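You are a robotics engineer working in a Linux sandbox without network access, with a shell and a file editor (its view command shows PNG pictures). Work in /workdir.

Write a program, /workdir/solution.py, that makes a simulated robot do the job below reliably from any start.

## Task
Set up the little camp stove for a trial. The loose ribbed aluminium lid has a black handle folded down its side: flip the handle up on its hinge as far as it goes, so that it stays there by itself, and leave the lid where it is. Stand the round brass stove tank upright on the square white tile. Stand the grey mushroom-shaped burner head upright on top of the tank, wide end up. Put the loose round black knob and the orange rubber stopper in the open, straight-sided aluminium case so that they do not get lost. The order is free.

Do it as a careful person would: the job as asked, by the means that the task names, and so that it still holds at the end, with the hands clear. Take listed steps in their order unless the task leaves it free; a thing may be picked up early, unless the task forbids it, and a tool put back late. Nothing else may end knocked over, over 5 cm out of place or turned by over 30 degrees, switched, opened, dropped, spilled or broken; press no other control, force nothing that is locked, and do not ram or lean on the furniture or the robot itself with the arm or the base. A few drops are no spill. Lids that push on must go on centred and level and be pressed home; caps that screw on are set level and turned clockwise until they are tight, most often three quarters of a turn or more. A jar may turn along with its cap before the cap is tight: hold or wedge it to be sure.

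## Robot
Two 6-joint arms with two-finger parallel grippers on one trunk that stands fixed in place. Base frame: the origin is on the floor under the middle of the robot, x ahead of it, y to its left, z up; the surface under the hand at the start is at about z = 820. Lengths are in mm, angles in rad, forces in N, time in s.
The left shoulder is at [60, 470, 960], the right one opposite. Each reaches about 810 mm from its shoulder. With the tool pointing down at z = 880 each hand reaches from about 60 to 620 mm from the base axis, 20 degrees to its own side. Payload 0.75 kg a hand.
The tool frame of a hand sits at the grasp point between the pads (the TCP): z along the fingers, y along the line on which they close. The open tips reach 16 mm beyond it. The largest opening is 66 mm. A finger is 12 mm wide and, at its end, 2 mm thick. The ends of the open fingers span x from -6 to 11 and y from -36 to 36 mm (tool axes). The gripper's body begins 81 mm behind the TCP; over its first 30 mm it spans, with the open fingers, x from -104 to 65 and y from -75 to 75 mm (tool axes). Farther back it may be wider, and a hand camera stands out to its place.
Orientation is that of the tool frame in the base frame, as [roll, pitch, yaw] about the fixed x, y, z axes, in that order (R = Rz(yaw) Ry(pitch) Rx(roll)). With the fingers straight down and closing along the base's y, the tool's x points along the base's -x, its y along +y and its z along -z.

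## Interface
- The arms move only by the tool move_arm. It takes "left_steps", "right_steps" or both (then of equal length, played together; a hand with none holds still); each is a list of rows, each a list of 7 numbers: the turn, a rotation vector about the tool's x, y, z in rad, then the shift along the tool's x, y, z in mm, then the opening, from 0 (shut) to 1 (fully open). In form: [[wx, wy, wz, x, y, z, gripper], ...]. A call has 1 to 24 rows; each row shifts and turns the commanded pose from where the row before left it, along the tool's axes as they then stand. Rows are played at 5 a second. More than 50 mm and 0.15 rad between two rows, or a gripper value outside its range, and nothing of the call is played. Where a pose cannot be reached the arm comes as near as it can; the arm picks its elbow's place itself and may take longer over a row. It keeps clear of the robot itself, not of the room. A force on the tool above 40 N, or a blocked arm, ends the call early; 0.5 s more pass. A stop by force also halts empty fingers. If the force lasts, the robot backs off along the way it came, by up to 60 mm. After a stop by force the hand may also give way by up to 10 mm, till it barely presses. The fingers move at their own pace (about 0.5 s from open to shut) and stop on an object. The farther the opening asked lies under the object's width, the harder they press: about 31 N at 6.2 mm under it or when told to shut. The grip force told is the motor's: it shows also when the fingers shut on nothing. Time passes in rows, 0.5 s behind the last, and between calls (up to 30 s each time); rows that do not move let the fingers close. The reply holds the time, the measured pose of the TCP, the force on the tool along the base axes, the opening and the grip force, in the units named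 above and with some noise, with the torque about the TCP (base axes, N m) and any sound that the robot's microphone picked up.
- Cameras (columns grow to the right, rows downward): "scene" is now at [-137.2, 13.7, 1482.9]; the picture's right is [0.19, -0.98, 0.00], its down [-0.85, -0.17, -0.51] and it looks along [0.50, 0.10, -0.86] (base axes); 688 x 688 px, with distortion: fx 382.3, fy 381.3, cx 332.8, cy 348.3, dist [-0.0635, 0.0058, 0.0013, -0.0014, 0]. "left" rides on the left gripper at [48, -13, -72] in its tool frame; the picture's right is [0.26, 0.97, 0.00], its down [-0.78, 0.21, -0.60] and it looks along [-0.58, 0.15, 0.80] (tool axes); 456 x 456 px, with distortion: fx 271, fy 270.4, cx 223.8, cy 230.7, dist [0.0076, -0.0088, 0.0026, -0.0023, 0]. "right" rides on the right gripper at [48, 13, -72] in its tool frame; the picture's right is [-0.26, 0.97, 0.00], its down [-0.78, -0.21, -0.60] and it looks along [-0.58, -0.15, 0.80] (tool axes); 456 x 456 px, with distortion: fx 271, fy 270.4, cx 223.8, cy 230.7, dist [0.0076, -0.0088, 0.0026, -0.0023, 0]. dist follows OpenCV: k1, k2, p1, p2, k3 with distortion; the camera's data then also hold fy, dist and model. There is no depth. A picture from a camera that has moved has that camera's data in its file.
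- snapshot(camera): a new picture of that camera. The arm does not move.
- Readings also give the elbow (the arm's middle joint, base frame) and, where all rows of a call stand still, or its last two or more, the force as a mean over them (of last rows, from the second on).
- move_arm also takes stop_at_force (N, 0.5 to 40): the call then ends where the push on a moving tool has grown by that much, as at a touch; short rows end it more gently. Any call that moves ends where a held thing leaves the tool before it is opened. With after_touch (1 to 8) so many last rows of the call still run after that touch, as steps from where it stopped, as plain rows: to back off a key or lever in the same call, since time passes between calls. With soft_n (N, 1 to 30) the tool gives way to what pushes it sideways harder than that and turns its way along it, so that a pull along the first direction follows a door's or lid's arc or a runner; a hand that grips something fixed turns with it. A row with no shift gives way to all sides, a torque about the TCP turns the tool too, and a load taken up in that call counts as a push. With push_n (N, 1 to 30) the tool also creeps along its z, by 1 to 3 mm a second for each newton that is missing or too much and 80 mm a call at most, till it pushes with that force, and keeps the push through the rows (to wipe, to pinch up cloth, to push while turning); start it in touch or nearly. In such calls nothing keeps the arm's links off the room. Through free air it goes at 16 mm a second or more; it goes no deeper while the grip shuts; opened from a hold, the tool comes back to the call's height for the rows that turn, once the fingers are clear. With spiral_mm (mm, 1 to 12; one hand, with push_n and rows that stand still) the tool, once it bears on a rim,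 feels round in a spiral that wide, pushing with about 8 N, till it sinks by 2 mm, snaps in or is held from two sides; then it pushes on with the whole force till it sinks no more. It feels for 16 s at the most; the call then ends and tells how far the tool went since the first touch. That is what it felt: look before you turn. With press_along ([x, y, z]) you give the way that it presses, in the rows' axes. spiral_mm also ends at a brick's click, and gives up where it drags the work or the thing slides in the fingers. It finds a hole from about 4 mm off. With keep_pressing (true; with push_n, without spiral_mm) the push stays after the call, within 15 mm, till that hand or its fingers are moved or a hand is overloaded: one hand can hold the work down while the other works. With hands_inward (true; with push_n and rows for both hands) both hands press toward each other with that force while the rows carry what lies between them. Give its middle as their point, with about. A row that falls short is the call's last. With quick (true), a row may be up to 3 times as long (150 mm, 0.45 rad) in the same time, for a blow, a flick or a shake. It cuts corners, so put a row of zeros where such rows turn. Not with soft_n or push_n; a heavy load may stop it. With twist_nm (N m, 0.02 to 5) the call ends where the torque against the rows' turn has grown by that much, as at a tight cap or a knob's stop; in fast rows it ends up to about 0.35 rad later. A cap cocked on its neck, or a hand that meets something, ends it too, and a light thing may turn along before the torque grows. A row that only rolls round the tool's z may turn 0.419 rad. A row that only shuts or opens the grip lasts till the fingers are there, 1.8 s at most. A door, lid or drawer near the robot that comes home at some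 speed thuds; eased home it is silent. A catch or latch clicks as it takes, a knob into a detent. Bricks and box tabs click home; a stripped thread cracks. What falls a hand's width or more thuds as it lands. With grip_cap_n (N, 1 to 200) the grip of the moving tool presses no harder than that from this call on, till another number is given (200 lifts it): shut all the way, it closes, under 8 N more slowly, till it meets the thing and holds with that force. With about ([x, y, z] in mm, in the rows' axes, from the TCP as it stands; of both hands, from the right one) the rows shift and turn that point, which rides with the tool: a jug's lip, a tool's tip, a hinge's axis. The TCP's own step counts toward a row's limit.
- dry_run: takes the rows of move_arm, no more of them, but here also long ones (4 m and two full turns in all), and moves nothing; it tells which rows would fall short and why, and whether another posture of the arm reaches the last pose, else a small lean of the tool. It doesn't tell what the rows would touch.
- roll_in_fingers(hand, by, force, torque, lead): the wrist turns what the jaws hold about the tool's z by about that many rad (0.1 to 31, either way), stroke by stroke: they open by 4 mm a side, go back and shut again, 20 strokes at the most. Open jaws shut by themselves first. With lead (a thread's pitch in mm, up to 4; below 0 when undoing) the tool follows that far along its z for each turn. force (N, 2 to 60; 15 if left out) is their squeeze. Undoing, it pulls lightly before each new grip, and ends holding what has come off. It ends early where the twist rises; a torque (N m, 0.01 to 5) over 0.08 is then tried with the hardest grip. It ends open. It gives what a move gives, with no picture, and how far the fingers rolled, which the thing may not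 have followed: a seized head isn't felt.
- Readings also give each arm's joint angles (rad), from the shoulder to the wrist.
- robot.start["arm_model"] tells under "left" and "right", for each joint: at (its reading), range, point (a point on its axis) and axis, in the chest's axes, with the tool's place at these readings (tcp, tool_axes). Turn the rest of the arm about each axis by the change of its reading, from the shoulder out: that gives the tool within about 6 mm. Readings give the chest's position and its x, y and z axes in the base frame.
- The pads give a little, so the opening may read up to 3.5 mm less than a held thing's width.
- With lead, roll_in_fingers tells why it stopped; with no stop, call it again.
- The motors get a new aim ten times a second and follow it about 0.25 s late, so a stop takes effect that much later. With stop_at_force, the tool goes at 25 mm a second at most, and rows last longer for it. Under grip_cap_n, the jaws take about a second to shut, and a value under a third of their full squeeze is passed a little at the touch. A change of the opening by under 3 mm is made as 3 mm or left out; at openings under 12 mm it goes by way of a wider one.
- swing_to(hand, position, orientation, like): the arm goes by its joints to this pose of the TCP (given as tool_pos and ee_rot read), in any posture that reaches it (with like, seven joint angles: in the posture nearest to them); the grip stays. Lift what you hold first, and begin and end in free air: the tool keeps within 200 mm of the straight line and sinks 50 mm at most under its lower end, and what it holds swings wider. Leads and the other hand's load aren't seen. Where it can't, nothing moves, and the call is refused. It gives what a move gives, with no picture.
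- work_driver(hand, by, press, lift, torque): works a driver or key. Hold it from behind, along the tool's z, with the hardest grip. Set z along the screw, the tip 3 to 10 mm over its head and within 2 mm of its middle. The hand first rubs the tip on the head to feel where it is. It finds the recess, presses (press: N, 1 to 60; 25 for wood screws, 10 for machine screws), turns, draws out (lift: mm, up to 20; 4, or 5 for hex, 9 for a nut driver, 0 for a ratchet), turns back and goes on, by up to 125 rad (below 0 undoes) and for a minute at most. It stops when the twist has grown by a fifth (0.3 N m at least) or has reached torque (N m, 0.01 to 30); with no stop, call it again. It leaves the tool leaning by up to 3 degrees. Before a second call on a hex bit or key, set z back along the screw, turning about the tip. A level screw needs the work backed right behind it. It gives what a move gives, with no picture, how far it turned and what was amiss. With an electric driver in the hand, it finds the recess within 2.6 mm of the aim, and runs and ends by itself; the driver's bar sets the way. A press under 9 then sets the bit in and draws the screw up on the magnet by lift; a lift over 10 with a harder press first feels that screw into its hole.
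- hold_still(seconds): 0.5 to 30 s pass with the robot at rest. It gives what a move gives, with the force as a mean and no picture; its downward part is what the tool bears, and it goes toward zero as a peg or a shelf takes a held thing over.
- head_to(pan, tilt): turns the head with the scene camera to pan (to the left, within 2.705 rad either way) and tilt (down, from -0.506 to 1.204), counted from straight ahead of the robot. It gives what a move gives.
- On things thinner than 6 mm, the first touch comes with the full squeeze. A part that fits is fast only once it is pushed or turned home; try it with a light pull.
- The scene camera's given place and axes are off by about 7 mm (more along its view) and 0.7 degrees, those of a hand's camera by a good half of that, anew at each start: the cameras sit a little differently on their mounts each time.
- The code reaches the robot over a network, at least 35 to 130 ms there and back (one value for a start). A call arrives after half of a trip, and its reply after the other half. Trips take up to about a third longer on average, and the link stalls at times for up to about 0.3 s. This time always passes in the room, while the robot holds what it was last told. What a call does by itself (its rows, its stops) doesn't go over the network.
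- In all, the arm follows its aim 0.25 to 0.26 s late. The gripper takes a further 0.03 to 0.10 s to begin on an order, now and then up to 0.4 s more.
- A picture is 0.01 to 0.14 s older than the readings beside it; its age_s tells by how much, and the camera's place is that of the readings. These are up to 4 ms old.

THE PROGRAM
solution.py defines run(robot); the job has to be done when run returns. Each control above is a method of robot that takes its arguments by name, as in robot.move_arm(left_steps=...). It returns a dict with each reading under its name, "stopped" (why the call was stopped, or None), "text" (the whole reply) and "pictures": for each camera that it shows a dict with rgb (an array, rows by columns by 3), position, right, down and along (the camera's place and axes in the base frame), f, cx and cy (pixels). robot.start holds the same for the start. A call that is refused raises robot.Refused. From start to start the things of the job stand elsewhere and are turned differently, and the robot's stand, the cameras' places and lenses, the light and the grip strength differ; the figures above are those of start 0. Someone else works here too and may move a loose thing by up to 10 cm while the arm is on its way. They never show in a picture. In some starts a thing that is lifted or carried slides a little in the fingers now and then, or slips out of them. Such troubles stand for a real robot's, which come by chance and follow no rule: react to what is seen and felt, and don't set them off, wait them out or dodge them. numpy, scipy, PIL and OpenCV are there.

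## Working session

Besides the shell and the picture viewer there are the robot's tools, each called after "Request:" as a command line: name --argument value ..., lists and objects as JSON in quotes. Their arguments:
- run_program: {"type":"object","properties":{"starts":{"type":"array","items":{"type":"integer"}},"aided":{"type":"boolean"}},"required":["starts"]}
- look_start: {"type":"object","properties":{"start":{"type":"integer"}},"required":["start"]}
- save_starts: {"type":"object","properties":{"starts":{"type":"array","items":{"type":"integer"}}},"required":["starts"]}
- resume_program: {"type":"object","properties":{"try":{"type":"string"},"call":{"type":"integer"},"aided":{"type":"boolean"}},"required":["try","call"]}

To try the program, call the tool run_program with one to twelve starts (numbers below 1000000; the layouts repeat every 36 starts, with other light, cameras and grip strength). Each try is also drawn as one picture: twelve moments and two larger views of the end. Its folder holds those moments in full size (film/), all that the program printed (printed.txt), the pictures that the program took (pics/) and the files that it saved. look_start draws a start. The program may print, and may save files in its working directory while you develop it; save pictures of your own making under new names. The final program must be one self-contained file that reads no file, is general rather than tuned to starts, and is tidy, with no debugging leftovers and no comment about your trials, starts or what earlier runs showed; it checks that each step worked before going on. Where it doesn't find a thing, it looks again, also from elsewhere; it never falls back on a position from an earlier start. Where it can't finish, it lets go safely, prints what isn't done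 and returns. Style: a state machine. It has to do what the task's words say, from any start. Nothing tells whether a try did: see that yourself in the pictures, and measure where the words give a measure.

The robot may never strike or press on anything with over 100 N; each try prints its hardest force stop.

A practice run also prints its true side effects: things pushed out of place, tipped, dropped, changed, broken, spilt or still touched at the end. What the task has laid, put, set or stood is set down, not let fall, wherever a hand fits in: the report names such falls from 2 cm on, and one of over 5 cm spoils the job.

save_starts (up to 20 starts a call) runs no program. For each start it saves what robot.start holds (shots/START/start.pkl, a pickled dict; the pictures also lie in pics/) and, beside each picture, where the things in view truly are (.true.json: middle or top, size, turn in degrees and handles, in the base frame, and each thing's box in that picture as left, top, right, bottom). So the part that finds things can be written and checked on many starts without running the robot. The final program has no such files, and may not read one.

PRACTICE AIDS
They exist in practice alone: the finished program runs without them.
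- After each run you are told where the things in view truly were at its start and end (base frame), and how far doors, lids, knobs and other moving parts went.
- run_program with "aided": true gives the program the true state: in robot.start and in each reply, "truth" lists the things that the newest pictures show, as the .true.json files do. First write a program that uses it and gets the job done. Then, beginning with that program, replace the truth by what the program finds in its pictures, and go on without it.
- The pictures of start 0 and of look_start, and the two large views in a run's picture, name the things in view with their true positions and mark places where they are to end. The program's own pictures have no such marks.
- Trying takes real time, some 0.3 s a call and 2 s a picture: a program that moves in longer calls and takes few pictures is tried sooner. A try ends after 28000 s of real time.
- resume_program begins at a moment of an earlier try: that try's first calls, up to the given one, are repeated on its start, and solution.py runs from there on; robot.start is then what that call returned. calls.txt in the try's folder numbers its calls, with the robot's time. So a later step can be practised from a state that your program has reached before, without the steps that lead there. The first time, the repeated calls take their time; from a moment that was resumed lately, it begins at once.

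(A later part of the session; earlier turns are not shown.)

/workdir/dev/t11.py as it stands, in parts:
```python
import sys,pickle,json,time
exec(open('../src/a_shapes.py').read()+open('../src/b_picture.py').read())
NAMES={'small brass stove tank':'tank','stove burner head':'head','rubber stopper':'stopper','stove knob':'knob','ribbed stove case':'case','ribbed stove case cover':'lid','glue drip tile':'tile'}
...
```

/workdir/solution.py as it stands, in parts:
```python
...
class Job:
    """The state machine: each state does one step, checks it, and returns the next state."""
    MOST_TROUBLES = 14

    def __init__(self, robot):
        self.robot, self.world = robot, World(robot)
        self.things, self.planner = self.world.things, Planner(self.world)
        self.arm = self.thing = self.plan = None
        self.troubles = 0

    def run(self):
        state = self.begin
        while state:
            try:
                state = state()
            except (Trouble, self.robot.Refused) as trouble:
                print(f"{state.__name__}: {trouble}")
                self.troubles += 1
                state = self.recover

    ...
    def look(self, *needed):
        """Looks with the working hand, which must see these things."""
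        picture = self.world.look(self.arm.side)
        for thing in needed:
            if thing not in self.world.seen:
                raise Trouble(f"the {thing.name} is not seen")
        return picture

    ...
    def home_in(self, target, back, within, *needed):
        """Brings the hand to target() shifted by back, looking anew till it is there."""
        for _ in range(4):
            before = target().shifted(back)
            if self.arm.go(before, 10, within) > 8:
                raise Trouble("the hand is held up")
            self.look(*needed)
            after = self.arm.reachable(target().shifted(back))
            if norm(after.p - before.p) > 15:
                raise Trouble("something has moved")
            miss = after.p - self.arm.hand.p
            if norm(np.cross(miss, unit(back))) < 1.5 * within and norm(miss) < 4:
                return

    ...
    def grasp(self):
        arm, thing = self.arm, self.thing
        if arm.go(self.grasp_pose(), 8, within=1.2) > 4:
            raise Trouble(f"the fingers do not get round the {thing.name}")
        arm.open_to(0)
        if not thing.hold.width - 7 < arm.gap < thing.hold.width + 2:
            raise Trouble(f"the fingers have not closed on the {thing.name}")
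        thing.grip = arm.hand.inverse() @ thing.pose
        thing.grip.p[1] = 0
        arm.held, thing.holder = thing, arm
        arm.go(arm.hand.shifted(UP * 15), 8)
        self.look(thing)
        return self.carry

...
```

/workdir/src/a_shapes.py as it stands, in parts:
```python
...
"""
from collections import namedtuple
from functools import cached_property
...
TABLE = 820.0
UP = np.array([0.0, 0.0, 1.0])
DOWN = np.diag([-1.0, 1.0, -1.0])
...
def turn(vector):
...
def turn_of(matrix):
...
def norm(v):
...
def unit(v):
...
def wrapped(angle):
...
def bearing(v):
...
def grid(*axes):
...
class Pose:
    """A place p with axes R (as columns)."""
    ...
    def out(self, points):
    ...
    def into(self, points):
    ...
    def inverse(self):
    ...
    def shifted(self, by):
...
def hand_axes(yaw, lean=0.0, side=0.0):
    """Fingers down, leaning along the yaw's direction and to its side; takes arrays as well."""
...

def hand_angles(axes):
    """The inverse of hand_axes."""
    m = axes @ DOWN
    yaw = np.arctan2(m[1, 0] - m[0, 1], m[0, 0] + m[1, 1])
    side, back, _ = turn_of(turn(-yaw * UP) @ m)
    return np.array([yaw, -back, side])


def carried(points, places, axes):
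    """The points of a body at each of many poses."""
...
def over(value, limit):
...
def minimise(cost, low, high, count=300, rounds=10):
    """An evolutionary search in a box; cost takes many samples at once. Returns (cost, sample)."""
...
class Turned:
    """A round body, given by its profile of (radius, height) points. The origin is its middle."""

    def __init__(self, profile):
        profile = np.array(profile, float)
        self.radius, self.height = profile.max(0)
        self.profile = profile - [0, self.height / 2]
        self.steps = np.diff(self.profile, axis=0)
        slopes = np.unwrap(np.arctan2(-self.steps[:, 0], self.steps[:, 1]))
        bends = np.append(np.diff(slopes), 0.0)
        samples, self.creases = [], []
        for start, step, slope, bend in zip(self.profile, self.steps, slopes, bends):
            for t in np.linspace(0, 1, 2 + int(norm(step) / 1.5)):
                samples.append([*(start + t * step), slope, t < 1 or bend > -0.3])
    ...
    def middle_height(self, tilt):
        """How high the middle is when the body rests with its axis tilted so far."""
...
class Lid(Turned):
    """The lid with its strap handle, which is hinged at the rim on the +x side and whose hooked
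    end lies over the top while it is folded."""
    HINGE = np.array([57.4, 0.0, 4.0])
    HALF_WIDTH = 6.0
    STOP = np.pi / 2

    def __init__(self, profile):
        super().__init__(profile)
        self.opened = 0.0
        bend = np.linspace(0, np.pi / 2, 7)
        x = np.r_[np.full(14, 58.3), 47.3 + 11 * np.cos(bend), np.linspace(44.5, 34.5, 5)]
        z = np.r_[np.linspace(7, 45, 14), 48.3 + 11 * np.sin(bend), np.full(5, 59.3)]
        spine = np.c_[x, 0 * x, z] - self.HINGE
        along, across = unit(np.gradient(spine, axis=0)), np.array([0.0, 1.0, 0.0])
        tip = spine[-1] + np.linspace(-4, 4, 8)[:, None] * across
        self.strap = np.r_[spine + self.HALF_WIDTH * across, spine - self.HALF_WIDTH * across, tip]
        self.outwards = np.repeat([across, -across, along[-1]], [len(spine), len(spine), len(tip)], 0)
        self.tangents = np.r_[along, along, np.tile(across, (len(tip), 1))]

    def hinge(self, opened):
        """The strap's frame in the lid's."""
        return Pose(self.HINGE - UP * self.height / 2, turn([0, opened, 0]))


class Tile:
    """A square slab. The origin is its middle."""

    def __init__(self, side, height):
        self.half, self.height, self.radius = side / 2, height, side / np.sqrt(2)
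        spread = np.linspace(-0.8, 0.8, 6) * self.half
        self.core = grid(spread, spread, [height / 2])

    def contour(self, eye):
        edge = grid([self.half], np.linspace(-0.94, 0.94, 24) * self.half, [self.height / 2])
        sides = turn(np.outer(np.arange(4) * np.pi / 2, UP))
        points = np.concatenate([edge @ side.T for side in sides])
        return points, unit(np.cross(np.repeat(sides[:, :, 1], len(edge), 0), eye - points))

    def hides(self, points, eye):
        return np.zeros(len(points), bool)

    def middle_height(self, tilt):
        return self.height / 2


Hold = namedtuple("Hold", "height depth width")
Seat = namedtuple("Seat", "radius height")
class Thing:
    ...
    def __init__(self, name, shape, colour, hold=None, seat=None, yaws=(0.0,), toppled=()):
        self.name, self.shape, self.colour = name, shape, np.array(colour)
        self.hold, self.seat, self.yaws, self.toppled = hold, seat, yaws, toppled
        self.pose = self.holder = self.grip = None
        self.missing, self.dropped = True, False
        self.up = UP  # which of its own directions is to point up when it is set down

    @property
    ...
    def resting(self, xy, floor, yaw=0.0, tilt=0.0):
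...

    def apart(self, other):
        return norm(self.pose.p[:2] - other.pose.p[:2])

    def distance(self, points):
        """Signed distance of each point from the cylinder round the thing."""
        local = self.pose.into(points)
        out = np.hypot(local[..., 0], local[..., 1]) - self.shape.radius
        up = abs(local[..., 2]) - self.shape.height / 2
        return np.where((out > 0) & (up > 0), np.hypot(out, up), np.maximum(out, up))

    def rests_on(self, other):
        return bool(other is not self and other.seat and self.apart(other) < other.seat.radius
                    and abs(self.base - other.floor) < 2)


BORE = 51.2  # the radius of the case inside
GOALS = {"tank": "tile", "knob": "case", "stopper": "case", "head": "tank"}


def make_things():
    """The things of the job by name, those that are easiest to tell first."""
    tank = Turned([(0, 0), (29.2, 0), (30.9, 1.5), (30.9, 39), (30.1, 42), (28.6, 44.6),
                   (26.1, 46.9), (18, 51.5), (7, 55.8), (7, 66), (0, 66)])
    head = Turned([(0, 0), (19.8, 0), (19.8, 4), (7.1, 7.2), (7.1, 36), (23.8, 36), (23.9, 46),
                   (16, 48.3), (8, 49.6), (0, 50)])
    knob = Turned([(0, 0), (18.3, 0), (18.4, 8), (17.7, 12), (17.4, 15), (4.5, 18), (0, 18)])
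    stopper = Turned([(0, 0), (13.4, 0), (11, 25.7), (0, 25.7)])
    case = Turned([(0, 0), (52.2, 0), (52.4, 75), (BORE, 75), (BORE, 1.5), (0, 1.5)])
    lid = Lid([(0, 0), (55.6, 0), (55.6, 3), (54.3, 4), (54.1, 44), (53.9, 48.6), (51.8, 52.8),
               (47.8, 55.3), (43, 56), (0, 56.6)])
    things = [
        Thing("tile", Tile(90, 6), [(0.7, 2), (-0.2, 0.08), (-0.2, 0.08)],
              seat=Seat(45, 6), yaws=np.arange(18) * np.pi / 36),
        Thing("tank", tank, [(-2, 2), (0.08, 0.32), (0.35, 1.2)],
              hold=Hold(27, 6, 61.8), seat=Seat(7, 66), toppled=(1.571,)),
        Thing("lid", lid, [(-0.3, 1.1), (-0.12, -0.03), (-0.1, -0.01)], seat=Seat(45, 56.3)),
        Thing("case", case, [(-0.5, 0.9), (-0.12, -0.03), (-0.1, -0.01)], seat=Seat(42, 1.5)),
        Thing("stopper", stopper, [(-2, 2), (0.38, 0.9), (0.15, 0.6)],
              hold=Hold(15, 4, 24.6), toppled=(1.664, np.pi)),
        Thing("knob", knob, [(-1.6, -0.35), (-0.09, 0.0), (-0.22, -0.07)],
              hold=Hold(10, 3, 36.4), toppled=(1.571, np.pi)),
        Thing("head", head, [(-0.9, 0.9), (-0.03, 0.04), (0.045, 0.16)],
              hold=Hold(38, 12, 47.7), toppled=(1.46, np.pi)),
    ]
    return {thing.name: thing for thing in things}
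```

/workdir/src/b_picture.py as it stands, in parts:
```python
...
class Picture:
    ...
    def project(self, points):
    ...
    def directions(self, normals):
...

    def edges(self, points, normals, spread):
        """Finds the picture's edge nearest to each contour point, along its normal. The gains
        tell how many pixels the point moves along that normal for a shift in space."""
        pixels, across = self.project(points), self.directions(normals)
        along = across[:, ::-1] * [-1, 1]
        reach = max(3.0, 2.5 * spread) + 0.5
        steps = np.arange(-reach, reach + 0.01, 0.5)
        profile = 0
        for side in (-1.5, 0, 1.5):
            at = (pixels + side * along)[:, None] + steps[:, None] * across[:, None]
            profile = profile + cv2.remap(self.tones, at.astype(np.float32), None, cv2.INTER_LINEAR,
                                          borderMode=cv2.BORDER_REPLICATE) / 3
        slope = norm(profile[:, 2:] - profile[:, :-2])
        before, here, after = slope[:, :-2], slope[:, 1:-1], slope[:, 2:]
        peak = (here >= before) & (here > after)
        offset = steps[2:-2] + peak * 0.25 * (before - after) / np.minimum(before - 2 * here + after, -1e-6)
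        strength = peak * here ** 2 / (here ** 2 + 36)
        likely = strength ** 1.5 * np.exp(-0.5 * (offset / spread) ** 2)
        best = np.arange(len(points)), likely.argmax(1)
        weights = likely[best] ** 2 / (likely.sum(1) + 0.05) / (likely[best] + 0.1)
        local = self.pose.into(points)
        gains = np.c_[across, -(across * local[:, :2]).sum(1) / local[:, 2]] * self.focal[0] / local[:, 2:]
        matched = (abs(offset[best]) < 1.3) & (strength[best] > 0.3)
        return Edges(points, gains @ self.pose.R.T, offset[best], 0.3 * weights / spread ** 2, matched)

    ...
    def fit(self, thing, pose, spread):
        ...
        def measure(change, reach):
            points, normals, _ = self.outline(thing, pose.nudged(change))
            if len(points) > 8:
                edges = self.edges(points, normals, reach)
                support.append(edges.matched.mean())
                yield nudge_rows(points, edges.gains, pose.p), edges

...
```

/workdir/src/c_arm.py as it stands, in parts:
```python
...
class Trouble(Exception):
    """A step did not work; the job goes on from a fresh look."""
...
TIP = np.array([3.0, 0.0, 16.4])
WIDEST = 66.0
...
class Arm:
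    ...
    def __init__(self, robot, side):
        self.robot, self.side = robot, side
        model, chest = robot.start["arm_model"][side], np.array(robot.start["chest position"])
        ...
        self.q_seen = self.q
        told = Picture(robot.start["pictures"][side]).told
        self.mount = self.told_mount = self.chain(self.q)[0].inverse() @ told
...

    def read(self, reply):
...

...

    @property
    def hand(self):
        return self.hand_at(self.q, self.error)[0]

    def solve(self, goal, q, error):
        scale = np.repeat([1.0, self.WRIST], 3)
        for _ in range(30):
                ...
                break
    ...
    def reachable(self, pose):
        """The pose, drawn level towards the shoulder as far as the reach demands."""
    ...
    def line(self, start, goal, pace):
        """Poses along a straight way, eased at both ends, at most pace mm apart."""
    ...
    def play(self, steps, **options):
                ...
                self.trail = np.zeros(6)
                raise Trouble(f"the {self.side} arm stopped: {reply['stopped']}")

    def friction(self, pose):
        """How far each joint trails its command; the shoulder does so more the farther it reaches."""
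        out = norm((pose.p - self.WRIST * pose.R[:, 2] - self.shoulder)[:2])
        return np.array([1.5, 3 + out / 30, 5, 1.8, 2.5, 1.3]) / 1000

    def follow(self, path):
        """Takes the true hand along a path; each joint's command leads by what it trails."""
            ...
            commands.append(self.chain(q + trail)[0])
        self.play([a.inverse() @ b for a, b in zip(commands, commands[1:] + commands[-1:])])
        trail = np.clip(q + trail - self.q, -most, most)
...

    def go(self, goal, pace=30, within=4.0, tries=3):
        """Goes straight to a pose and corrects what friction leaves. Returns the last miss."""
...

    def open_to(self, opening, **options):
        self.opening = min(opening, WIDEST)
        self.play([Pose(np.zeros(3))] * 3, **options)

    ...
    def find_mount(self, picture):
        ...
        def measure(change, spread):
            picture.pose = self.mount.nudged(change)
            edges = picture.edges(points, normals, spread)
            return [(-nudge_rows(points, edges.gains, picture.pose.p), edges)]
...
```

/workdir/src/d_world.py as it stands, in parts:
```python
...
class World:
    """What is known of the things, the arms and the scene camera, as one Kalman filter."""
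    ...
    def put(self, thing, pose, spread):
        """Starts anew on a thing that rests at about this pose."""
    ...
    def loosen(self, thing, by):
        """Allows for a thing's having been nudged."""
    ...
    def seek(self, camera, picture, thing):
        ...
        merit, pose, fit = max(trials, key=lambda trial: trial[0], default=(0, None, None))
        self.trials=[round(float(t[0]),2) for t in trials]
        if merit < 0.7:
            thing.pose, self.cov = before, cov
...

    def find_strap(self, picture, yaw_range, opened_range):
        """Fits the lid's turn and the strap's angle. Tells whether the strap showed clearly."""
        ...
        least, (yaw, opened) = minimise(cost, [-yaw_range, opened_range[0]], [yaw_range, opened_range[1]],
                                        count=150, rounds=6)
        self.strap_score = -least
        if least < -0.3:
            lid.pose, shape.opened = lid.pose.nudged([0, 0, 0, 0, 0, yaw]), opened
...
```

View /workdir/tmp/a.png

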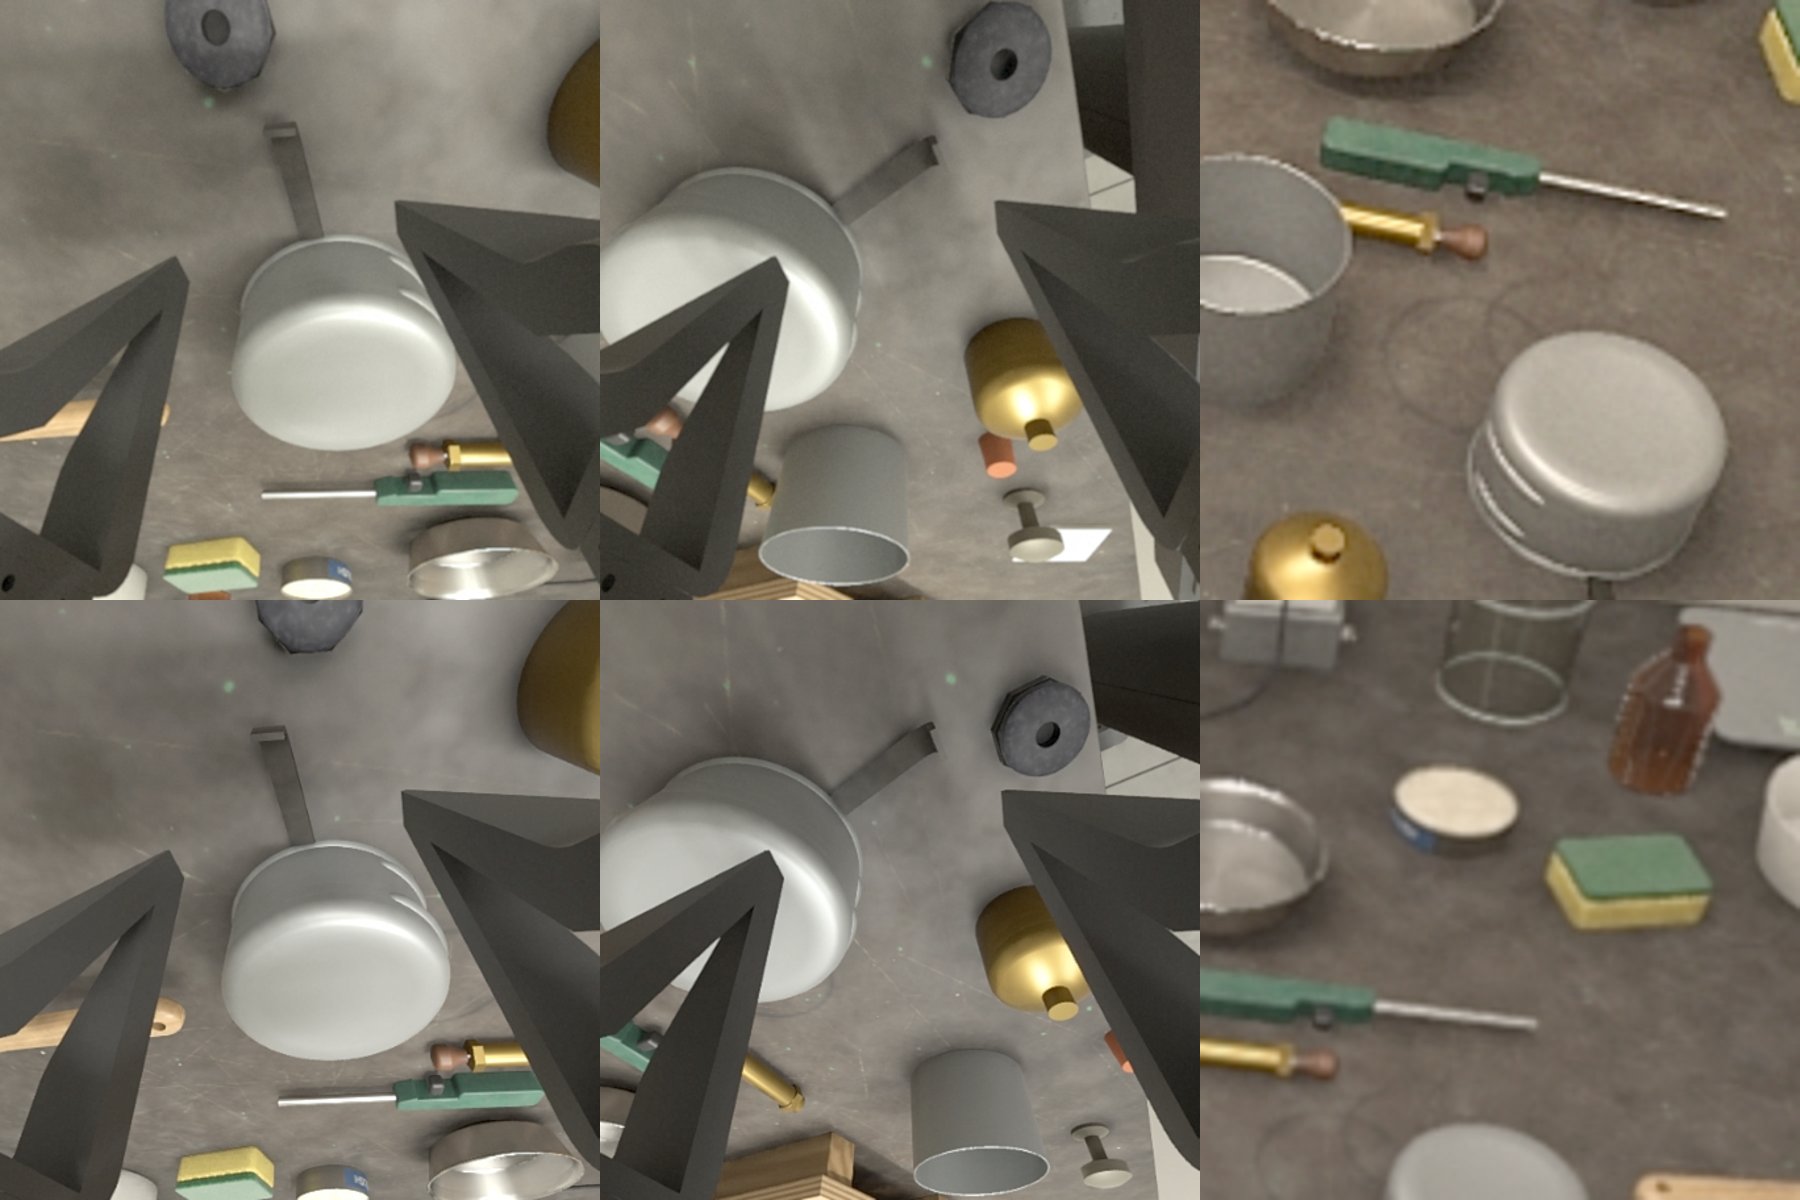

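```bash
cd /workdir && cp -r src src_v1 && python3 - <<'E'
import re
def sub(f,a,b,n=1):
    s=open(f).read(); assert s.count(a)>=1,(f,a); assert n!=1 or s.count(a)==1,(f,a,s.count(a)); open(f,'w').write(s.replace(a,b))
A,B,C,D='src/a_shapes.py','src/b_picture.py','src/c_arm.py','src/d_world.py'
sub(A,'from collections import namedtuple','from collections import Counter, namedtuple')
sub(A,'''def hand_angles(axes):
    """The inverse of hand_axes."""
    m = axes @ DOWN
    yaw = np.arctan2(m[1, 0] - m[0, 1], m[0, 0] + m[1, 1])
    side, back, _ = turn_of(turn(-yaw * UP) @ m)
    return np.array([yaw, -back, side])
''','''def hand_yaw(axes):
    m = axes @ DOWN
    return np.arctan2(m[..., 1, 0] - m[..., 0, 1], m[..., 0, 0] + m[..., 1, 1])


def hand_angles(axes):
    """The inverse of hand_axes."""
    yaw = hand_yaw(axes)
    side, back, _ = turn_of(turn(-yaw * UP) @ axes @ DOWN)
    return np.array([yaw, -back, side])
''')
sub(A,'''    """A round body, given by its profile of (radius, height) points. The origin is its middle."""

    def __init__(self, profile):
        profile = np.array(profile, float)
''','''    """A round body, given by its profile of (radius, height) points and by how far the real one
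    strays from that. The origin is its middle."""

    def __init__(self, profile, rough=0.2):
        profile, self.rough = np.array(profile, float), rough
''')
sub(A,'''    HALF_WIDTH = 6.0
''','''    HOOK = np.array([-16.4, 0.0, 54.5])  # the middle of the hooked end, from the hinge
    HALF_WIDTH = 6.0
''')
sub(A,'''    """A square slab. The origin is its middle."""
''','''    """A square slab. The origin is its middle."""
    rough = 0.2
''')
sub(A,'''        self.up = UP  # which of its own directions is to point up when it is set down
''','')
sub(A,'''    @property
    def base(self):''','''    @property
    def lying(self):
        return abs(self.pose.R[2, 2]) < 0.7

    @property
    def base(self):''')
sub(A,'''    def apart(self, other):''','''    def settled(self, floor):
        """How it comes to rest on a floor when it is let go as it is now."""
        tilt = min((0.0, *self.toppled), key=lambda tilt: abs(tilt - self.tilt))
        return self.resting(self.pose.p, floor, bearing(self.pose.R[:, 2]), tilt)

    def apart(self, other):''')
sub(A,'''                    and abs(self.base - other.floor) < 2)


BORE = 51.2  # the radius of the case inside
''','''                    and abs(self.base - other.floor) < 2)

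    def inside(self, other):
        return self.apart(other) < other.seat.radius and self.top < other.top


BORE = 47.5  # the radius within which the fingers move freely in the case
''')
sub(A,'(17.4, 15), (4.5, 18), (0, 18)])','(17.4, 15), (4.5, 18), (0, 18)], 0.7)')
sub(A,'(BORE, 75), (BORE, 1.5), (0, 1.5)])','(51.2, 75), (51.2, 1.5), (0, 1.5)])')
sub(A,'seat=Seat(42, 1.5)','seat=Seat(40, 4)')
sub(A,'hold=Hold(10, 3, 36.4), toppled','hold=Hold(12.5, 3, 36.4), seat=Seat(10, 18), toppled')
sub(B,'''    def edges(self, points, normals, spread):
        """Finds the picture's edge nearest to each contour point, along its normal. The gains
        tell how many pixels the point moves along that normal for a shift in space."""
        pixels, across = self.project(points), self.directions(normals)
        along = across[:, ::-1] * [-1, 1]
''','''    def edges(self, points, normals, spread, rough=0.0):
        """Finds the picture's edge nearest to each contour point, along its normal. The gains
        tell how many pixels the point moves along that normal for a shift in space."""
        local, across = self.pose.into(points), self.directions(normals)
        pixels, along = self.pixels(local), across[:, ::-1] * [-1, 1]
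        slack = rough * self.focal[0] / max(np.median(local[:, 2]), 40)
        spread = np.hypot(spread, slack)
''')
sub(B,'''        local = self.pose.into(points)
        gains = ''','''        gains = ''')
sub(B,'(abs(offset[best]) < 1.3)','(abs(offset[best]) < np.hypot(1.3, 1.3 * slack))')
sub(B,'edges = self.edges(points, normals, reach)','edges = self.edges(points, normals, reach, thing.shape.rough)')
sub(D,'edges = picture.edges(points, normals, spread)','edges = picture.edges(points, normals, spread, thing.shape.rough)')
sub(C,'''                raise Trouble(f"the {self.side} arm stopped: {reply['stopped']}")
''','''                raise Trouble(f"the {self.side} arm stopped: {reply['stopped']}")
            if self.held and not self.grips(self.held):
                raise Trouble(f"the {self.held.name} has slipped from the fingers")

    def grips(self, thing):
        return thing.hold.width - 7 < self.gap < thing.hold.width + 3
''')
sub(D,'''        self.trials=[round(float(t[0]),2) for t in trials]
''','')
sub(D,'''        self.strap_score = -least
''','')
E
cat > src/e_plans.py <<'E'
# ---------------------------------------------------------------- plans

Move = namedtuple("Move", "cost arm angles goal up")
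Stroke = namedtuple("Stroke", "cost arm angles swing")
View = namedtuple("View", "cost arm pose")


def grasp_poses(thing, yaw, lean):
    """The hand's places and axes for taking a thing with these angles."""
    axes = hand_axes(yaw, lean)
    pad = thing.pose.out(UP * (thing.hold.height - thing.shape.height / 2))
    pad[2] = max(pad[2], thing.base + thing.hold.depth + 6)
    return pad - axes @ (TIP - UP * thing.hold.depth), axes


def place_poses(move, thing, grip, settings):
    """The hand's places and axes for setting a thing down on the move's goal, or on the bench.
    Settings are rows of x, y, drop, the hand's roll, and two angles by which the thing tilts."""
    x, y, drop, roll, lean, side = settings.T
    up = DOWN @ grip.R @ move.up
    level = turn(unit(np.cross(up, UP)) * np.arccos(np.clip(up[2], -1, 1))) @ DOWN
    seat = np.r_[move.goal.pose.p[:2], move.goal.floor] if move.goal else UP * TABLE
    middles = seat + np.stack([x, y, drop], -1)
    axes = hand_axes(move.arm.radial(middles) + roll, lean, side) @ DOWN @ level
    middles[..., 2] += thing.shape.middle_height(np.arccos(np.clip((axes @ grip.R)[..., 2, 2], -1, 1)))
    return middles - axes @ grip.p, axes


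def pinch_pose(lid, yaw, lean):
    """The hand's pose with its fingertips astride the strap's hook; the angles are the lid's."""
    shape, axes = lid.shape, lid.pose.R @ turn([0, lean, 0]) @ hand_axes(yaw)
    depth = min(3.3 + 10 * shape.opened, 6)
    return Pose(lid.pose.out(shape.hinge(shape.opened).out(shape.HOOK)) - axes @ (TIP - UP * depth), axes)


def swung(lid, pose, swing, count):
    """The poses that a hand goes through as it turns about the strap's hinge."""
    grip = (lid.pose @ lid.shape.hinge(0)).inverse() @ pose
    return [lid.pose @ lid.shape.hinge(angle) @ grip for angle in np.linspace(0, swing, count)]


def crowding(room, wanted=12.0):
    return 10 * (over(wanted, room) / wanted) ** 2 + 8 * over(2.5, room)


def cheapest(plans):
    return min((plan for plan in plans if plan.cost < Planner.LIMIT), key=lambda plan: plan.cost, default=None)


class Planner:
    """Chooses arms, angles and ways by the cost of reach and of crowding."""
    LEANS = (-0.8, -0.3, -0.15, 0.0, 0.15, 0.3, 0.45, 0.6, 0.8)
    RELAY = 9.0  # the cost of setting a thing down on the bench and taking it anew
    STACK = 22.0  # the cost of putting the stopper on the knob rather than beside it
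    LIMIT = 110.0
    RELEASE = 4.0  # how far the fingers open in the case

    def __init__(self, world):
        self.world, self.things = world, world.things
        self.front = np.inf  # the bench is known to reach this near

    def other(self, arm):
        return next(other for other in self.world.arms.values() if other is not arm)

    def room(self, points, ignore=()):
        """For each set of points, how near it comes to the resting things."""
        room, low, high = np.full(len(points), 60.0), points.min(0), points.max(0)
        for thing in self.world.resting:
            near = thing.distance(np.clip(thing.pose.p, low, high)) < 60
            if thing not in ignore and near.any():
                room = np.minimum(room, thing.distance(points[:, near]).min(1))
        return room

    def strain(self, arm, places, axes, points):
        """The cost of reaching far, of a bent or twisted wrist, of grazing the bench, and of
        nearing what may lie behind the job."""
        stretch, radial = arm.stretch(places, axes), arm.radial(places)
        roll, tilt = abs(wrapped(hand_yaw(axes) - radial)), np.arccos(np.clip(-axes[:, 2, 2], -1, 1))
        inwards = -np.sin(tilt) * np.cos(bearing(axes[..., 2]) - radial)
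        behind = max(thing.pose.p[0] for thing in self.world.resting) + 60
        return (over(stretch, 545) ** 2 / 250 + 4 * over(stretch, arm.REACH - 5)
                + 0.3 * roll ** 2 + 12 * tilt ** 2 + 200 * over(tilt, 0.88)
                + 150 * over(inwards, 0.35) + 60 * over(roll + tilt, arm.ROLL + 0.3)
                + 8 * over(TABLE + 3, points[..., 2].min(1)) + over(points[..., 0].max(1), behind) / 10)

    def trouble_at(self, arm, poses, cloud, ignore=(), wanted=12.0):
        """The cost of the worst of some poses."""
        places, axes = np.array([pose.p for pose in poses]), np.array([pose.R for pose in poses])
        points = carried(cloud, places, axes)
        return (self.strain(arm, places, axes, points) + crowding(self.room(points, ignore), wanted)).max()

    def in_case(self, thing):
        case = self.things["case"]
        return bool(thing and thing.pose and case.pose and (thing is case or thing.inside(case)))

    @staticmethod
    def opening(thing):
        return min(thing.hold.width + 20, WIDEST)

    def grasps(self, arm, thing):
        """For each lean the best way to take the thing: (cost, yaw, lean)."""
        yaws = arm.radial(thing.pose.p) + np.linspace(-arm.ROLL, arm.ROLL, 41)
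        if thing.lying:
            yaws = bearing(thing.pose.R[:, 2]) + np.array([0, np.pi])
        cloud, case = arm.cloud(self.opening(thing)), self.things["case"]
        under = [other for other in self.world.resting if thing.rests_on(other)]
        for lean in self.LEANS:
            places, axes = grasp_poses(thing, yaws, lean)
            points = carried(cloud, places, axes)
            room = self.room(points, [thing, self.things["tile"], *under])
            if self.in_case(thing):
                room = np.minimum(room, self.room_in_case(points))
            costs = self.strain(arm, places, axes, points) + crowding(room)
            for best in np.argsort(costs)[:2 if thing.lying else 1]:
                yield costs[best], yaws[best], lean

    def room_in_case(self, points):
        """For each set of points, how near it comes to the case's wall."""
        case = self.things["case"]
        radius, above = norm(points[..., :2] - case.pose.p[:2]), points[..., 2] - case.top
        wall = np.where(above < 0, BORE - radius, np.hypot(over(BORE, radius), above))
        return np.where(radius > case.shape.radius + 25, 25, wall).min(1)

    def place(self, move, thing, grip, gap):
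        """The best way to set a held thing down: (cost, settings for place_poses)."""
        arm, goal, case, tile = move.arm, move.goal, self.things["case"], self.things["tile"]
        cloud = arm.cloud(gap + (self.RELEASE if self.in_case(goal) else 12))
        first = not any(self.in_case(other) for other in self.world.resting if other not in (case, thing))

        def cost(settings):
            places, axes = place_poses(move, thing, grip, settings)
            points, skin = carried(cloud, places, axes), carried(grip.out(thing.shape.skin), places, axes)
            middles, total = places + axes @ grip.p, self.strain(arm, places, axes, points)
            if self.in_case(goal):
                both = np.concatenate([points, skin], 1)
                wall, fall = self.room_in_case(both), middles[:, 2] - goal.floor - thing.shape.height / 2
                return (total + crowding(wall, 8) + 15 * over(1.2, wall)
                        + crowding(self.room(both, [thing, goal, case]) + 1, 6)
                        + fall / 3 + 3 * over(fall, 14.5) + 15 * norm(settings[:, 4:]) ** 2
                        + first * over(20, norm(settings[:, :2])) / 3)
            total += crowding(self.room(points, [thing, goal, tile]))
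            if goal:
                return total + crowding(self.room(skin, [thing, goal, tile]), 6)
            taker = self.other(arm) if move.up[2] > 0.7 and thing.upright else arm
            facing = ((axes @ grip.R)[:, :2, 2] * unit(taker.shoulder[:2] - middles[:, :2])).sum(1)
            return (total + crowding(self.room(skin, [thing]), 50) - 8 * facing
                    + over(taker.stretch(middles, DOWN), 535) ** 2 / 400)

        if self.in_case(goal):
            high = np.array([35, 35, 20, arm.ROLL, 0.4, 0.4] if goal is case else [2, 2, 3, arm.ROLL, 0.3, 0.3])
            return minimise(cost, -high * [1, 1, 0, 1, 1, 1], high, count=120, rounds=14)
        x, y = ((0, 0), (0, 0)) if goal else ((self.front, self.front + 140), (-140, 140))
        return minimise(cost, [x[0], y[0], 0, -arm.ROLL, 0, 0], [x[1], y[1], 0, arm.ROLL, 0, 0],
                        count=30 if goal else 100, rounds=4)

    def options(self, thing, goal, grip):
        """Where a thing so gripped may go next: (goal, its own direction that is to point up,
        the cost of what then remains to be done)."""
        if self.in_case(goal):
            knob, up = self.things["knob"], thing.pose.R[2]
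            yield goal, up, 0.0
            if knob is not thing and self.in_case(knob) and not knob.lying:
                yield knob, up, self.STACK
            yield None, up, self.RELAY
            return
        if goal and thing.upright:
            yield goal, UP, 0.0
        yield None, UP, self.RELAY
        if not thing.upright:
            yield None, unit(-grip.R[2] * [1, 1, 0]), 5 * self.RELAY

    def move(self, thing, goal):
        """The best arm and grasp for bringing a thing to its goal, or a step nearer to it."""
        best = Move(self.LIMIT, None, None, None, None)
        for arm in self.world.arms.values():
            grasps = sorted(self.grasps(arm, thing))
            for cost, *angles in grasps[:2] if thing.upright or self.in_case(goal) else grasps:
                grip = Pose(*grasp_poses(thing, *angles)).inverse() @ thing.pose
                for to, up, later in self.options(thing, goal, grip):
                    move = Move(cost + later, arm, angles, to, up)
                    if goal and not to and move.cost < best.cost:
                        move = move._replace(cost=move.cost + self.second_leg(self.other(arm), thing, goal))
                    if move.cost < best.cost:
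                        move = move._replace(cost=move.cost + self.place(move, thing, grip, thing.hold.width)[0])
                        best = min(best, move, key=lambda move: move.cost)
        return best if best.arm else None

    def second_leg(self, arm, thing, goal):
        """What it costs the other arm to set the thing on its goal."""
        if not (thing.upright or self.in_case(goal)):
            return 0.0
        yaw = bearing(thing.pose.R[:, 2])
        grip = Pose(*grasp_poses(thing, yaw, 0.15)).inverse() @ thing.pose
        return self.place(Move(0, arm, None, goal, thing.pose.R[2]), thing, grip, thing.hold.width)[0]

    def stroke(self):
        """The best way to swing the strap on; the last stroke goes a little beyond its stop."""
        lid = self.things["lid"]
        rest, strokes = Lid.STOP + 0.07 - lid.shape.opened, []
        for arm in self.world.arms.values():
            for yaw, lean in grid([0, np.pi], [-0.05] if lid.shape.opened < 0.3 else np.arange(-3, 3) / 10):
                swing, start = min(rest, 0.68 - lean), pinch_pose(lid, yaw, lean)
                strap = start.into((lid.pose @ lid.shape.hinge(lid.shape.opened)).out(lid.shape.strap))
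                cloud = np.r_[arm.cloud(26), strap[strap[:, 2] < 22]]
                cost = self.trouble_at(arm, swung(lid, start, swing, 4), cloud, [lid])
                strokes.append(Stroke(cost + 12 * (swing < rest) + 5 * (yaw == 0), arm, (yaw, lean), swing))
        return cheapest(strokes)

    def view(self, point, distance, slant, yaws=np.arange(12) * np.pi / 6):
        """The best way to look at a point from so far, and slanting so much from straight above."""
        views = []
        for arm in self.world.arms.values():
            for yaw, lean in grid(yaws, np.clip(slant - np.array([0.65, 0.45, 0.25]), -0.15, 0.5)):
                axes, sight = hand_axes(yaw, lean), hand_axes(yaw, slant)[:, 2]
                pose = Pose(point - distance * sight - axes @ arm.mount.p, axes)
                views.append(View(self.trouble_at(arm, [pose], arm.cloud(WIDEST), wanted=30), arm, pose))
        return cheapest(views)

    def way(self, arm, goal):
        """Corners of the lowest clear way from the hand to a pose: up, across and down."""
        cloud, margin = arm.cloud(WIDEST)[::2], 25
        if arm.held:
            cloud, margin = np.r_[cloud, arm.held.grip.out(arm.held.shape.skin)], 15
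        start = arm.hand
        for height in [*np.arange(min(start.p[2], goal.p[2]), TABLE + 220, 10), TABLE + 220]:
            ends = [arm.reachable(end.shifted(UP * over(height, end.p[2]))) for end in (start, goal)]
            points = np.array([pose.out(cloud) for pose in (ends[0], *arm.line(*ends, 20))])
            if min(self.room(points).min(), points[..., 2].min() - TABLE) > margin:
                break
        return [*ends, goal]


E
cat > src/f_job.py <<'E'
# ---------------------------------------------------------------- the job

class Job:
    """The state machine: each state does one step, checks it, and returns the next state."""
    MOST_TROUBLES = 16
    MOST_TRIES = 7  # at any one thing

    def __init__(self, robot):
        self.robot, self.world = robot, World(robot)
        self.things, self.planner = self.world.things, Planner(self.world)
        self.arm = self.thing = self.plan = self.settings = None
        self.troubles = self.setbacks = 0
        self.tries, self.searches = Counter(), Counter()
        self.handle_open = False

    def run(self):
        state = self.begin
        while state and self.troubles < 2 * self.MOST_TROUBLES:
            try:
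                state = state()
            except (Trouble, self.robot.Refused) as trouble:
                print(f"{state.__name__}: {trouble}")
                self.troubles += 1
                state = self.recover
        for name in self.undone():
            print(f"not done: the {name} is not seen in its place ({GOALS[name]})")
        if not self.handle_open:
            print("not done: the lid's handle is not seen at its stop")

    # ---- helpers

    def look(self, *needed):
        """Looks with the working hand, which must see these things."""
        picture = self.world.look(self.arm.side)
        for thing in needed:
            if thing not in self.world.seen:
                raise Trouble(f"the {thing.name} is not seen")
        return picture

    def travel(self, arm, goal, within=4.0):
        pace = 18 if arm.held else 32
        *corners, goal = self.planner.way(arm, goal)
        for corner in corners:
            if norm(corner.p - arm.hand.p) > 5 and norm(corner.p - goal.p) > 5:
                arm.go(corner, pace, within=8, tries=2)
        arm.go(goal, pace, within)

    def back_off(self, first, then):
        """Draws the hand back along its fingers, slowly at first."""
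        back = -self.arm.hand.R[:, 2]
        self.arm.go(self.arm.hand.shifted(back * first), 8, tries=1)
        self.arm.go(self.arm.hand.shifted(back * then), 20, tries=1)

    def park(self, arm):
        place = np.array([240, np.sign(arm.shoulder[1]) * 430, TABLE + 240])
        if norm(arm.hand.p - place) > 60:
            arm.opening = WIDEST
            self.travel(arm, Pose(place, hand_axes(arm.radial(place))), within=20)

    def take_view(self, view):
        if self.arm and self.arm is not view.arm:
            self.park(self.arm)
        self.arm, view.arm.opening = view.arm, WIDEST
        self.travel(view.arm, view.pose, within=8)
        return self.look()

    def home_in(self, target, back, within, look):
        """Brings the hand to target() shifted by back, looking anew till it is there."""
        for _ in range(4):
            before = self.arm.reachable(target().shifted(back))
            if self.arm.go(before, 10, within) > 8:
                raise Trouble("the hand is held up")
            look()
            after = self.arm.reachable(target().shifted(back))
            if norm(after.p - before.p) > 15:
                raise Trouble("something has moved")
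            miss = after.p - self.arm.hand.p
            if norm(np.cross(miss, unit(back))) < 1.5 * within and norm(miss) < 4:
                return

    def placed(self, name):
        thing, goal = self.things[name], self.things[GOALS[name]]
        if thing.missing or thing.holder or not goal.pose:
            return False
        if goal.name == "case":
            return thing.inside(goal)
        return thing.upright and thing.rests_on(goal) and thing.apart(goal) < {"tank": 12, "head": 4}[name]

    def undone(self):
        return [name for name in GOALS if not self.placed(name)]

    def grasp_pose(self):
        return Pose(*grasp_poses(self.thing, *self.plan.angles))

    def place_pose(self):
        return Pose(*place_poses(self.plan, self.thing, self.thing.grip, self.settings))

    def pinch_pose(self):
        return pinch_pose(self.thing, *self.plan.angles)

    # ---- states: looking and choosing

    def begin(self):
        for camera in ("scene", "left", "right"):
            self.world.look(camera, self.robot.start["pictures"][camera])
        return self.survey

    def survey(self):
        for arm in self.world.arms.values():
            self.park(arm)
        picture, lid = self.world.look("scene"), self.things["lid"]
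        if lid in self.world.seen and not self.handle_open:
            self.world.find_strap(picture, np.pi)
        if self.planner.front == np.inf and self.world.resting:
            self.planner.front = min(thing.pose.p[0] for thing in self.world.resting)
        return self.choose

    def choose(self):
        if self.troubles >= self.MOST_TROUBLES:
            return None
        for self.thing in self.things.values():
            if self.thing.missing and self.searches[self.thing] < 2:
                return self.search
        undone = self.undone()
        moves = [(name, GOALS[name]) for name in undone if GOALS[name] not in undone]
        if "tank" in undone and not self.things["tank"].missing and not self.tries["clear"]:
            moves.append(("head", None))
        for name, goal in moves:
            self.thing, goal = self.things[name], self.things.get(goal)
            if self.thing.missing or goal and goal.missing or self.tries[name] >= self.MOST_TRIES:
                continue
            self.plan = self.planner.move(self.thing, goal)
            if self.plan:
                self.tries[name if goal else "clear"] += 1
                return self.approach
        self.thing = self.things["lid"]
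        if self.handle_open or self.thing.missing or self.tries["lid"] >= self.MOST_TRIES:
            return None
        return self.view_handle

    def search(self):
        """Looks for a missing thing with the hands: where it was, in the case, and all over."""
        thing = self.thing
        self.searches[thing] += 1
        points = [other.pose.p for other in (thing, self.things["case"]) if other.pose]
        for number, point in enumerate([*points, *grid([330, 480], [300, 100, -100, -280], [TABLE])]):
            view = self.planner.view(np.r_[point[:2], TABLE], 260, 0.1 if number < len(points) else 0.45)
            if view:
                self.take_view(view)
            if not thing.missing:
                self.searches[thing] = 0
                self.troubles += 0.25
                break
            thing.dropped = True
        return self.survey

    # ---- states: moving a thing

    def approach(self):
        arm, thing, planned = self.plan.arm, self.thing, self.grasp_pose()
        self.arm, arm.opening, self.setbacks = arm, Planner.opening(thing), 0
        back = -planned.R[:, 2]
        clear = (thing.top - planned.out(TIP)[2]) / back[2]
        self.travel(arm, planned.shifted(back * (clear + 75)))
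        self.look(thing)
        if norm(self.grasp_pose().p - planned.p) > 15:
            raise Trouble(f"the {thing.name} has moved")
        if thing.lying:
            self.plan.angles[0] += wrapped(2 * (bearing(thing.pose.R[:, 2]) - self.plan.angles[0])) / 2
        self.home_in(self.grasp_pose, back * (clear + 30), 2.5, lambda: self.look(thing))
        within = 0.7 if arm.opening < thing.hold.width + 10 else 1.3
        self.home_in(self.grasp_pose, back * min(clear + 6, 34), within, lambda: self.look(thing))
        return self.grasp

    def grasp(self):
        arm, thing = self.arm, self.thing
        if arm.go(self.grasp_pose(), 8, within=1.3, tries=4) > 4.5:
            raise Trouble(f"the fingers do not get round the {thing.name}")
        arm.open_to(0)
        if not arm.grips(thing):
            raise Trouble(f"the fingers have not closed on the {thing.name}")
        thing.grip = arm.hand.inverse() @ thing.pose
        thing.grip.p[1] = 0
        arm.held, thing.holder = thing, arm
        arm.go(arm.hand.shifted(UP * 15), 8)
        self.look(thing)
        return self.carry

    def carry(self):
        arm, thing, goal = self.arm, self.thing, self.plan.goal
        self.settings = self.planner.place(self.plan, thing, thing.grip, arm.gap)[1]
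        planned = self.place_pose()
        back = -planned.R[:, 2] * 90 if self.planner.in_case(goal) else UP * 30
        self.travel(arm, planned.shifted(back))
        self.look_at_load()
        if norm(self.place_pose().p - planned.p) > 15:
            raise Trouble("something has moved")
        return self.set_down

    def look_at_load(self):
        """Sees the held thing and its goal; on the way to the bench it can do without."""
        goal = self.things["case"] if self.planner.in_case(self.plan.goal) else self.plan.goal
        self.look(*(self.thing, goal) if goal else ())

    def set_down(self):
        arm, thing, goal = self.arm, self.thing, self.plan.goal
        if self.planner.in_case(goal):
            self.settings = self.planner.place(self.plan, thing, thing.grip, arm.gap)[1]
            for height in (65, 30, 12):
                self.home_in(self.place_pose, -self.place_pose().R[:, 2] * height, 1.0 + height / 60, self.look_at_load)
            miss = arm.go(self.place_pose(), 5, within=1.2)
        else:
            self.home_in(self.place_pose, UP * 8, 0.7 if goal and goal.name == "tank" else 2.0, self.look_at_load)
            miss = arm.go(self.place_pose().shifted(-UP), 5, within=1.5)
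        if miss > 6:
            raise Trouble(f"the {thing.name} does not come down to its place")
        return self.release

    def release(self):
        arm, thing, goal = self.arm, self.thing, self.plan.goal
        thing.pose, gap = arm.hand @ thing.grip, arm.gap
        arm.held = thing.holder = None
        self.world.put(thing, thing.settled(goal.floor if goal else TABLE), 4)
        thing.missing = True
        if self.planner.in_case(goal):
            self.world.loosen(self.things["case"], 2)
            self.open_in_case(gap)
        else:
            arm.open_to(gap + 14)
        self.back_off(30, 55)
        arm.open_to(WIDEST)
        self.look()
        return self.survey

    def open_in_case(self, gap):
        """Opens as far as the case's wall allows, a little higher up if the fingers bear on it."""
        arm = self.arm
        for _ in range(4):
            arm.open_to(gap + Planner.RELEASE)
            free = arm.gap > arm.opening - 1
            if not free:
                arm.open_to(0)
            arm.go(arm.hand.shifted(-arm.hand.R[:, 2] * (7 if free else 4)), 5, within=2, tries=2)
            if free:
                break
        arm.open_to(gap + Planner.RELEASE + 3.5)

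    # ---- states: the handle

    def view_handle(self):
        """Measures the strap's angle from the side."""
        lid, shape = self.thing, self.thing.shape
        middle = (lid.pose @ shape.hinge(shape.opened)).out(shape.HOOK * 0.6)
        view = self.planner.view(middle, 175, 0.85, bearing(lid.pose.R[:, 1]) + grid([0, np.pi], [-0.3, 0, 0.3]).sum(1))
        self.tries["lid"] += 1
        if not (view and self.world.find_strap(self.take_view(view), 0.4) and lid in self.world.seen):
            raise Trouble("the handle is not seen")
        self.handle_open = shape.opened > Lid.STOP - 0.06
        self.plan = None if self.handle_open else self.planner.stroke()
        return self.pinch if self.plan else self.survey

    def look_at_strap(self):
        opened = self.thing.shape.opened
        self.world.find_strap(self.look(self.thing), 0.15, (opened, opened))

    def pinch(self):
        if self.arm is not self.plan.arm:
            self.park(self.arm)
        arm, back = self.plan.arm, -self.pinch_pose().R[:, 2]
        self.arm, arm.opening = arm, 40
        self.travel(arm, self.pinch_pose().shifted(back * 60))
        self.look_at_strap()
        arm.opening = 24
        self.home_in(self.pinch_pose, back * 16, 1.3, self.look_at_strap)
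        if arm.go(self.pinch_pose(), 6, within=1.5) > 5:
            raise Trouble("the fingers do not get round the handle")
        arm.open_to(0)
        if not 1 < arm.gap < 14:
            raise Trouble("the fingers have not closed on the handle")
        return self.swing

    def swing(self):
        arm, lid = self.arm, self.thing
        path = swung(lid, arm.hand, self.plan.swing, 2 + int(self.plan.swing / 0.05))
        self.world.loosen(lid, 5)
        arm.follow(path[1:])
        lid.shape.opened = min(lid.shape.opened + self.plan.swing, Lid.STOP)
        arm.open_to(24)
        self.back_off(20, 25)
        return self.view_handle

    # ---- state: after any trouble

    def recover(self):
        """With a thing still in the hand, tries again, then sets it down on the bench instead.
        Else lets go, draws the hand back and starts from a fresh look."""
        arm = self.arm
        if not arm:
            return self.survey
        arm.read(self.robot.hold_still(seconds=0.5))
        thing, self.setbacks = arm.held, self.setbacks + 1
        if thing and arm.grips(thing):
            if self.setbacks > 4:
                return self.lower
            self.back_off(10, 50 if arm.hand.p[2] < TABLE + 110 else 0)
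            self.look()
            self.world.look("scene")
            if self.setbacks > 2 or self.plan.goal and self.plan.goal.missing:
                self.plan = self.plan._replace(goal=None)
            return self.carry
        if thing:
            arm.held = thing.holder = None
            thing.missing = thing.dropped = True
        if arm.gap > max(arm.opening, 0) + 1:
            arm.open_to(arm.gap + 6)
        if arm.hand.p[2] < TABLE + 130:
            self.back_off(25, 45)
        return self.survey

    def lower(self):
        """The last resort: lowers the held thing till it touches, to let it go there."""
        arm, thing = self.arm, self.thing
        thing.pose = arm.hand @ thing.grip
        self.plan = self.plan._replace(goal=None)
        try:
            arm.follow(arm.line(arm.hand, arm.hand.shifted(UP * (TABLE - thing.base)), 6), stop_at_force=20)
        except Trouble as trouble:
            print(f"lower: {trouble}")
        return self.release


def run(robot):
    Job(robot).run()
E
python3 - <<'E'
def sub(f,a,b):
    s=open(f).read(); assert s.count(a)==1,(f,a,s.count(a)); open(f,'w').write(s.replace(a,b))
C,D='/workdir/src/c_arm.py','/workdir/src/d_world.py'
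sub(C,'def follow(self, path):','def follow(self, path, **options):')
sub(C,'commands[1:] + commands[-1:])])','commands[1:] + commands[-1:])], **options)')
sub(C,'''    def open_to(self, opening, **options):
        self.opening = min(opening, WIDEST)
        self.play([Pose(np.zeros(3))] * 3, **options)''','''    def open_to(self, opening):
        self.opening = min(opening, WIDEST)
        self.play([Pose(np.zeros(3))] * 3)''')
sub(D,'def find_strap(self, picture, yaw_range, opened_range):','def find_strap(self, picture, yaw_range, opened_range=(0.0, Lid.STOP + 0.05)):')
sub(D,'''count=150, rounds=6)''','''count=150 + int(150 * yaw_range), rounds=7)''')
E
sed -n 1,200p dev/u3.py
```

```text
from lib import *
_fit=World.fit; SUP=[]
def fit(s,*a,**k): f=_fit(s,*a,**k); SUP.append(f.support); return f
World.fit=fit
for s in map(int,sys.argv[1:]):
    st,log,mv=pickle.load(open(f'../runs/006_start{s}/log.pkl','rb')); w=World(Fake(st)); t0=time.time(); low={}
    for c in('scene','left','right'): w.look(c,st['pictures'][c])
    for i,(c,r,p) in enumerate(log):
        for a in w.arms.values(): a.read(r); a.opening=a.gap
        SUP.clear(); pic=w.look(c,p['pictures'][c])
        for t,v in SUP[0].items(): low.setdefault(t.name,[]).append(v)
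        if len(SUP)>1 or any(t.missing for t in w.things.values()): print(s,i,c,[{t.name:round(float(v),2) for t,v in x.items()} for x in SUP[:2]],[n for n,t in w.things.items() if t.missing])
    tr={NAMES[t['name']]:np.array(t['centre']) for c,r,p in log for t in p['truth'] if t['name'] in NAMES}
    print(s,{n:(np.round(np.min(v),2).item(),np.round(np.median(v),2).item()) for n,v in low.items()})
    print(np.array([t.pose.p[:2]-tr[n][:2] for n,t in w.things.items()]).T,'%.0fs'%(time.time()-t0))
```

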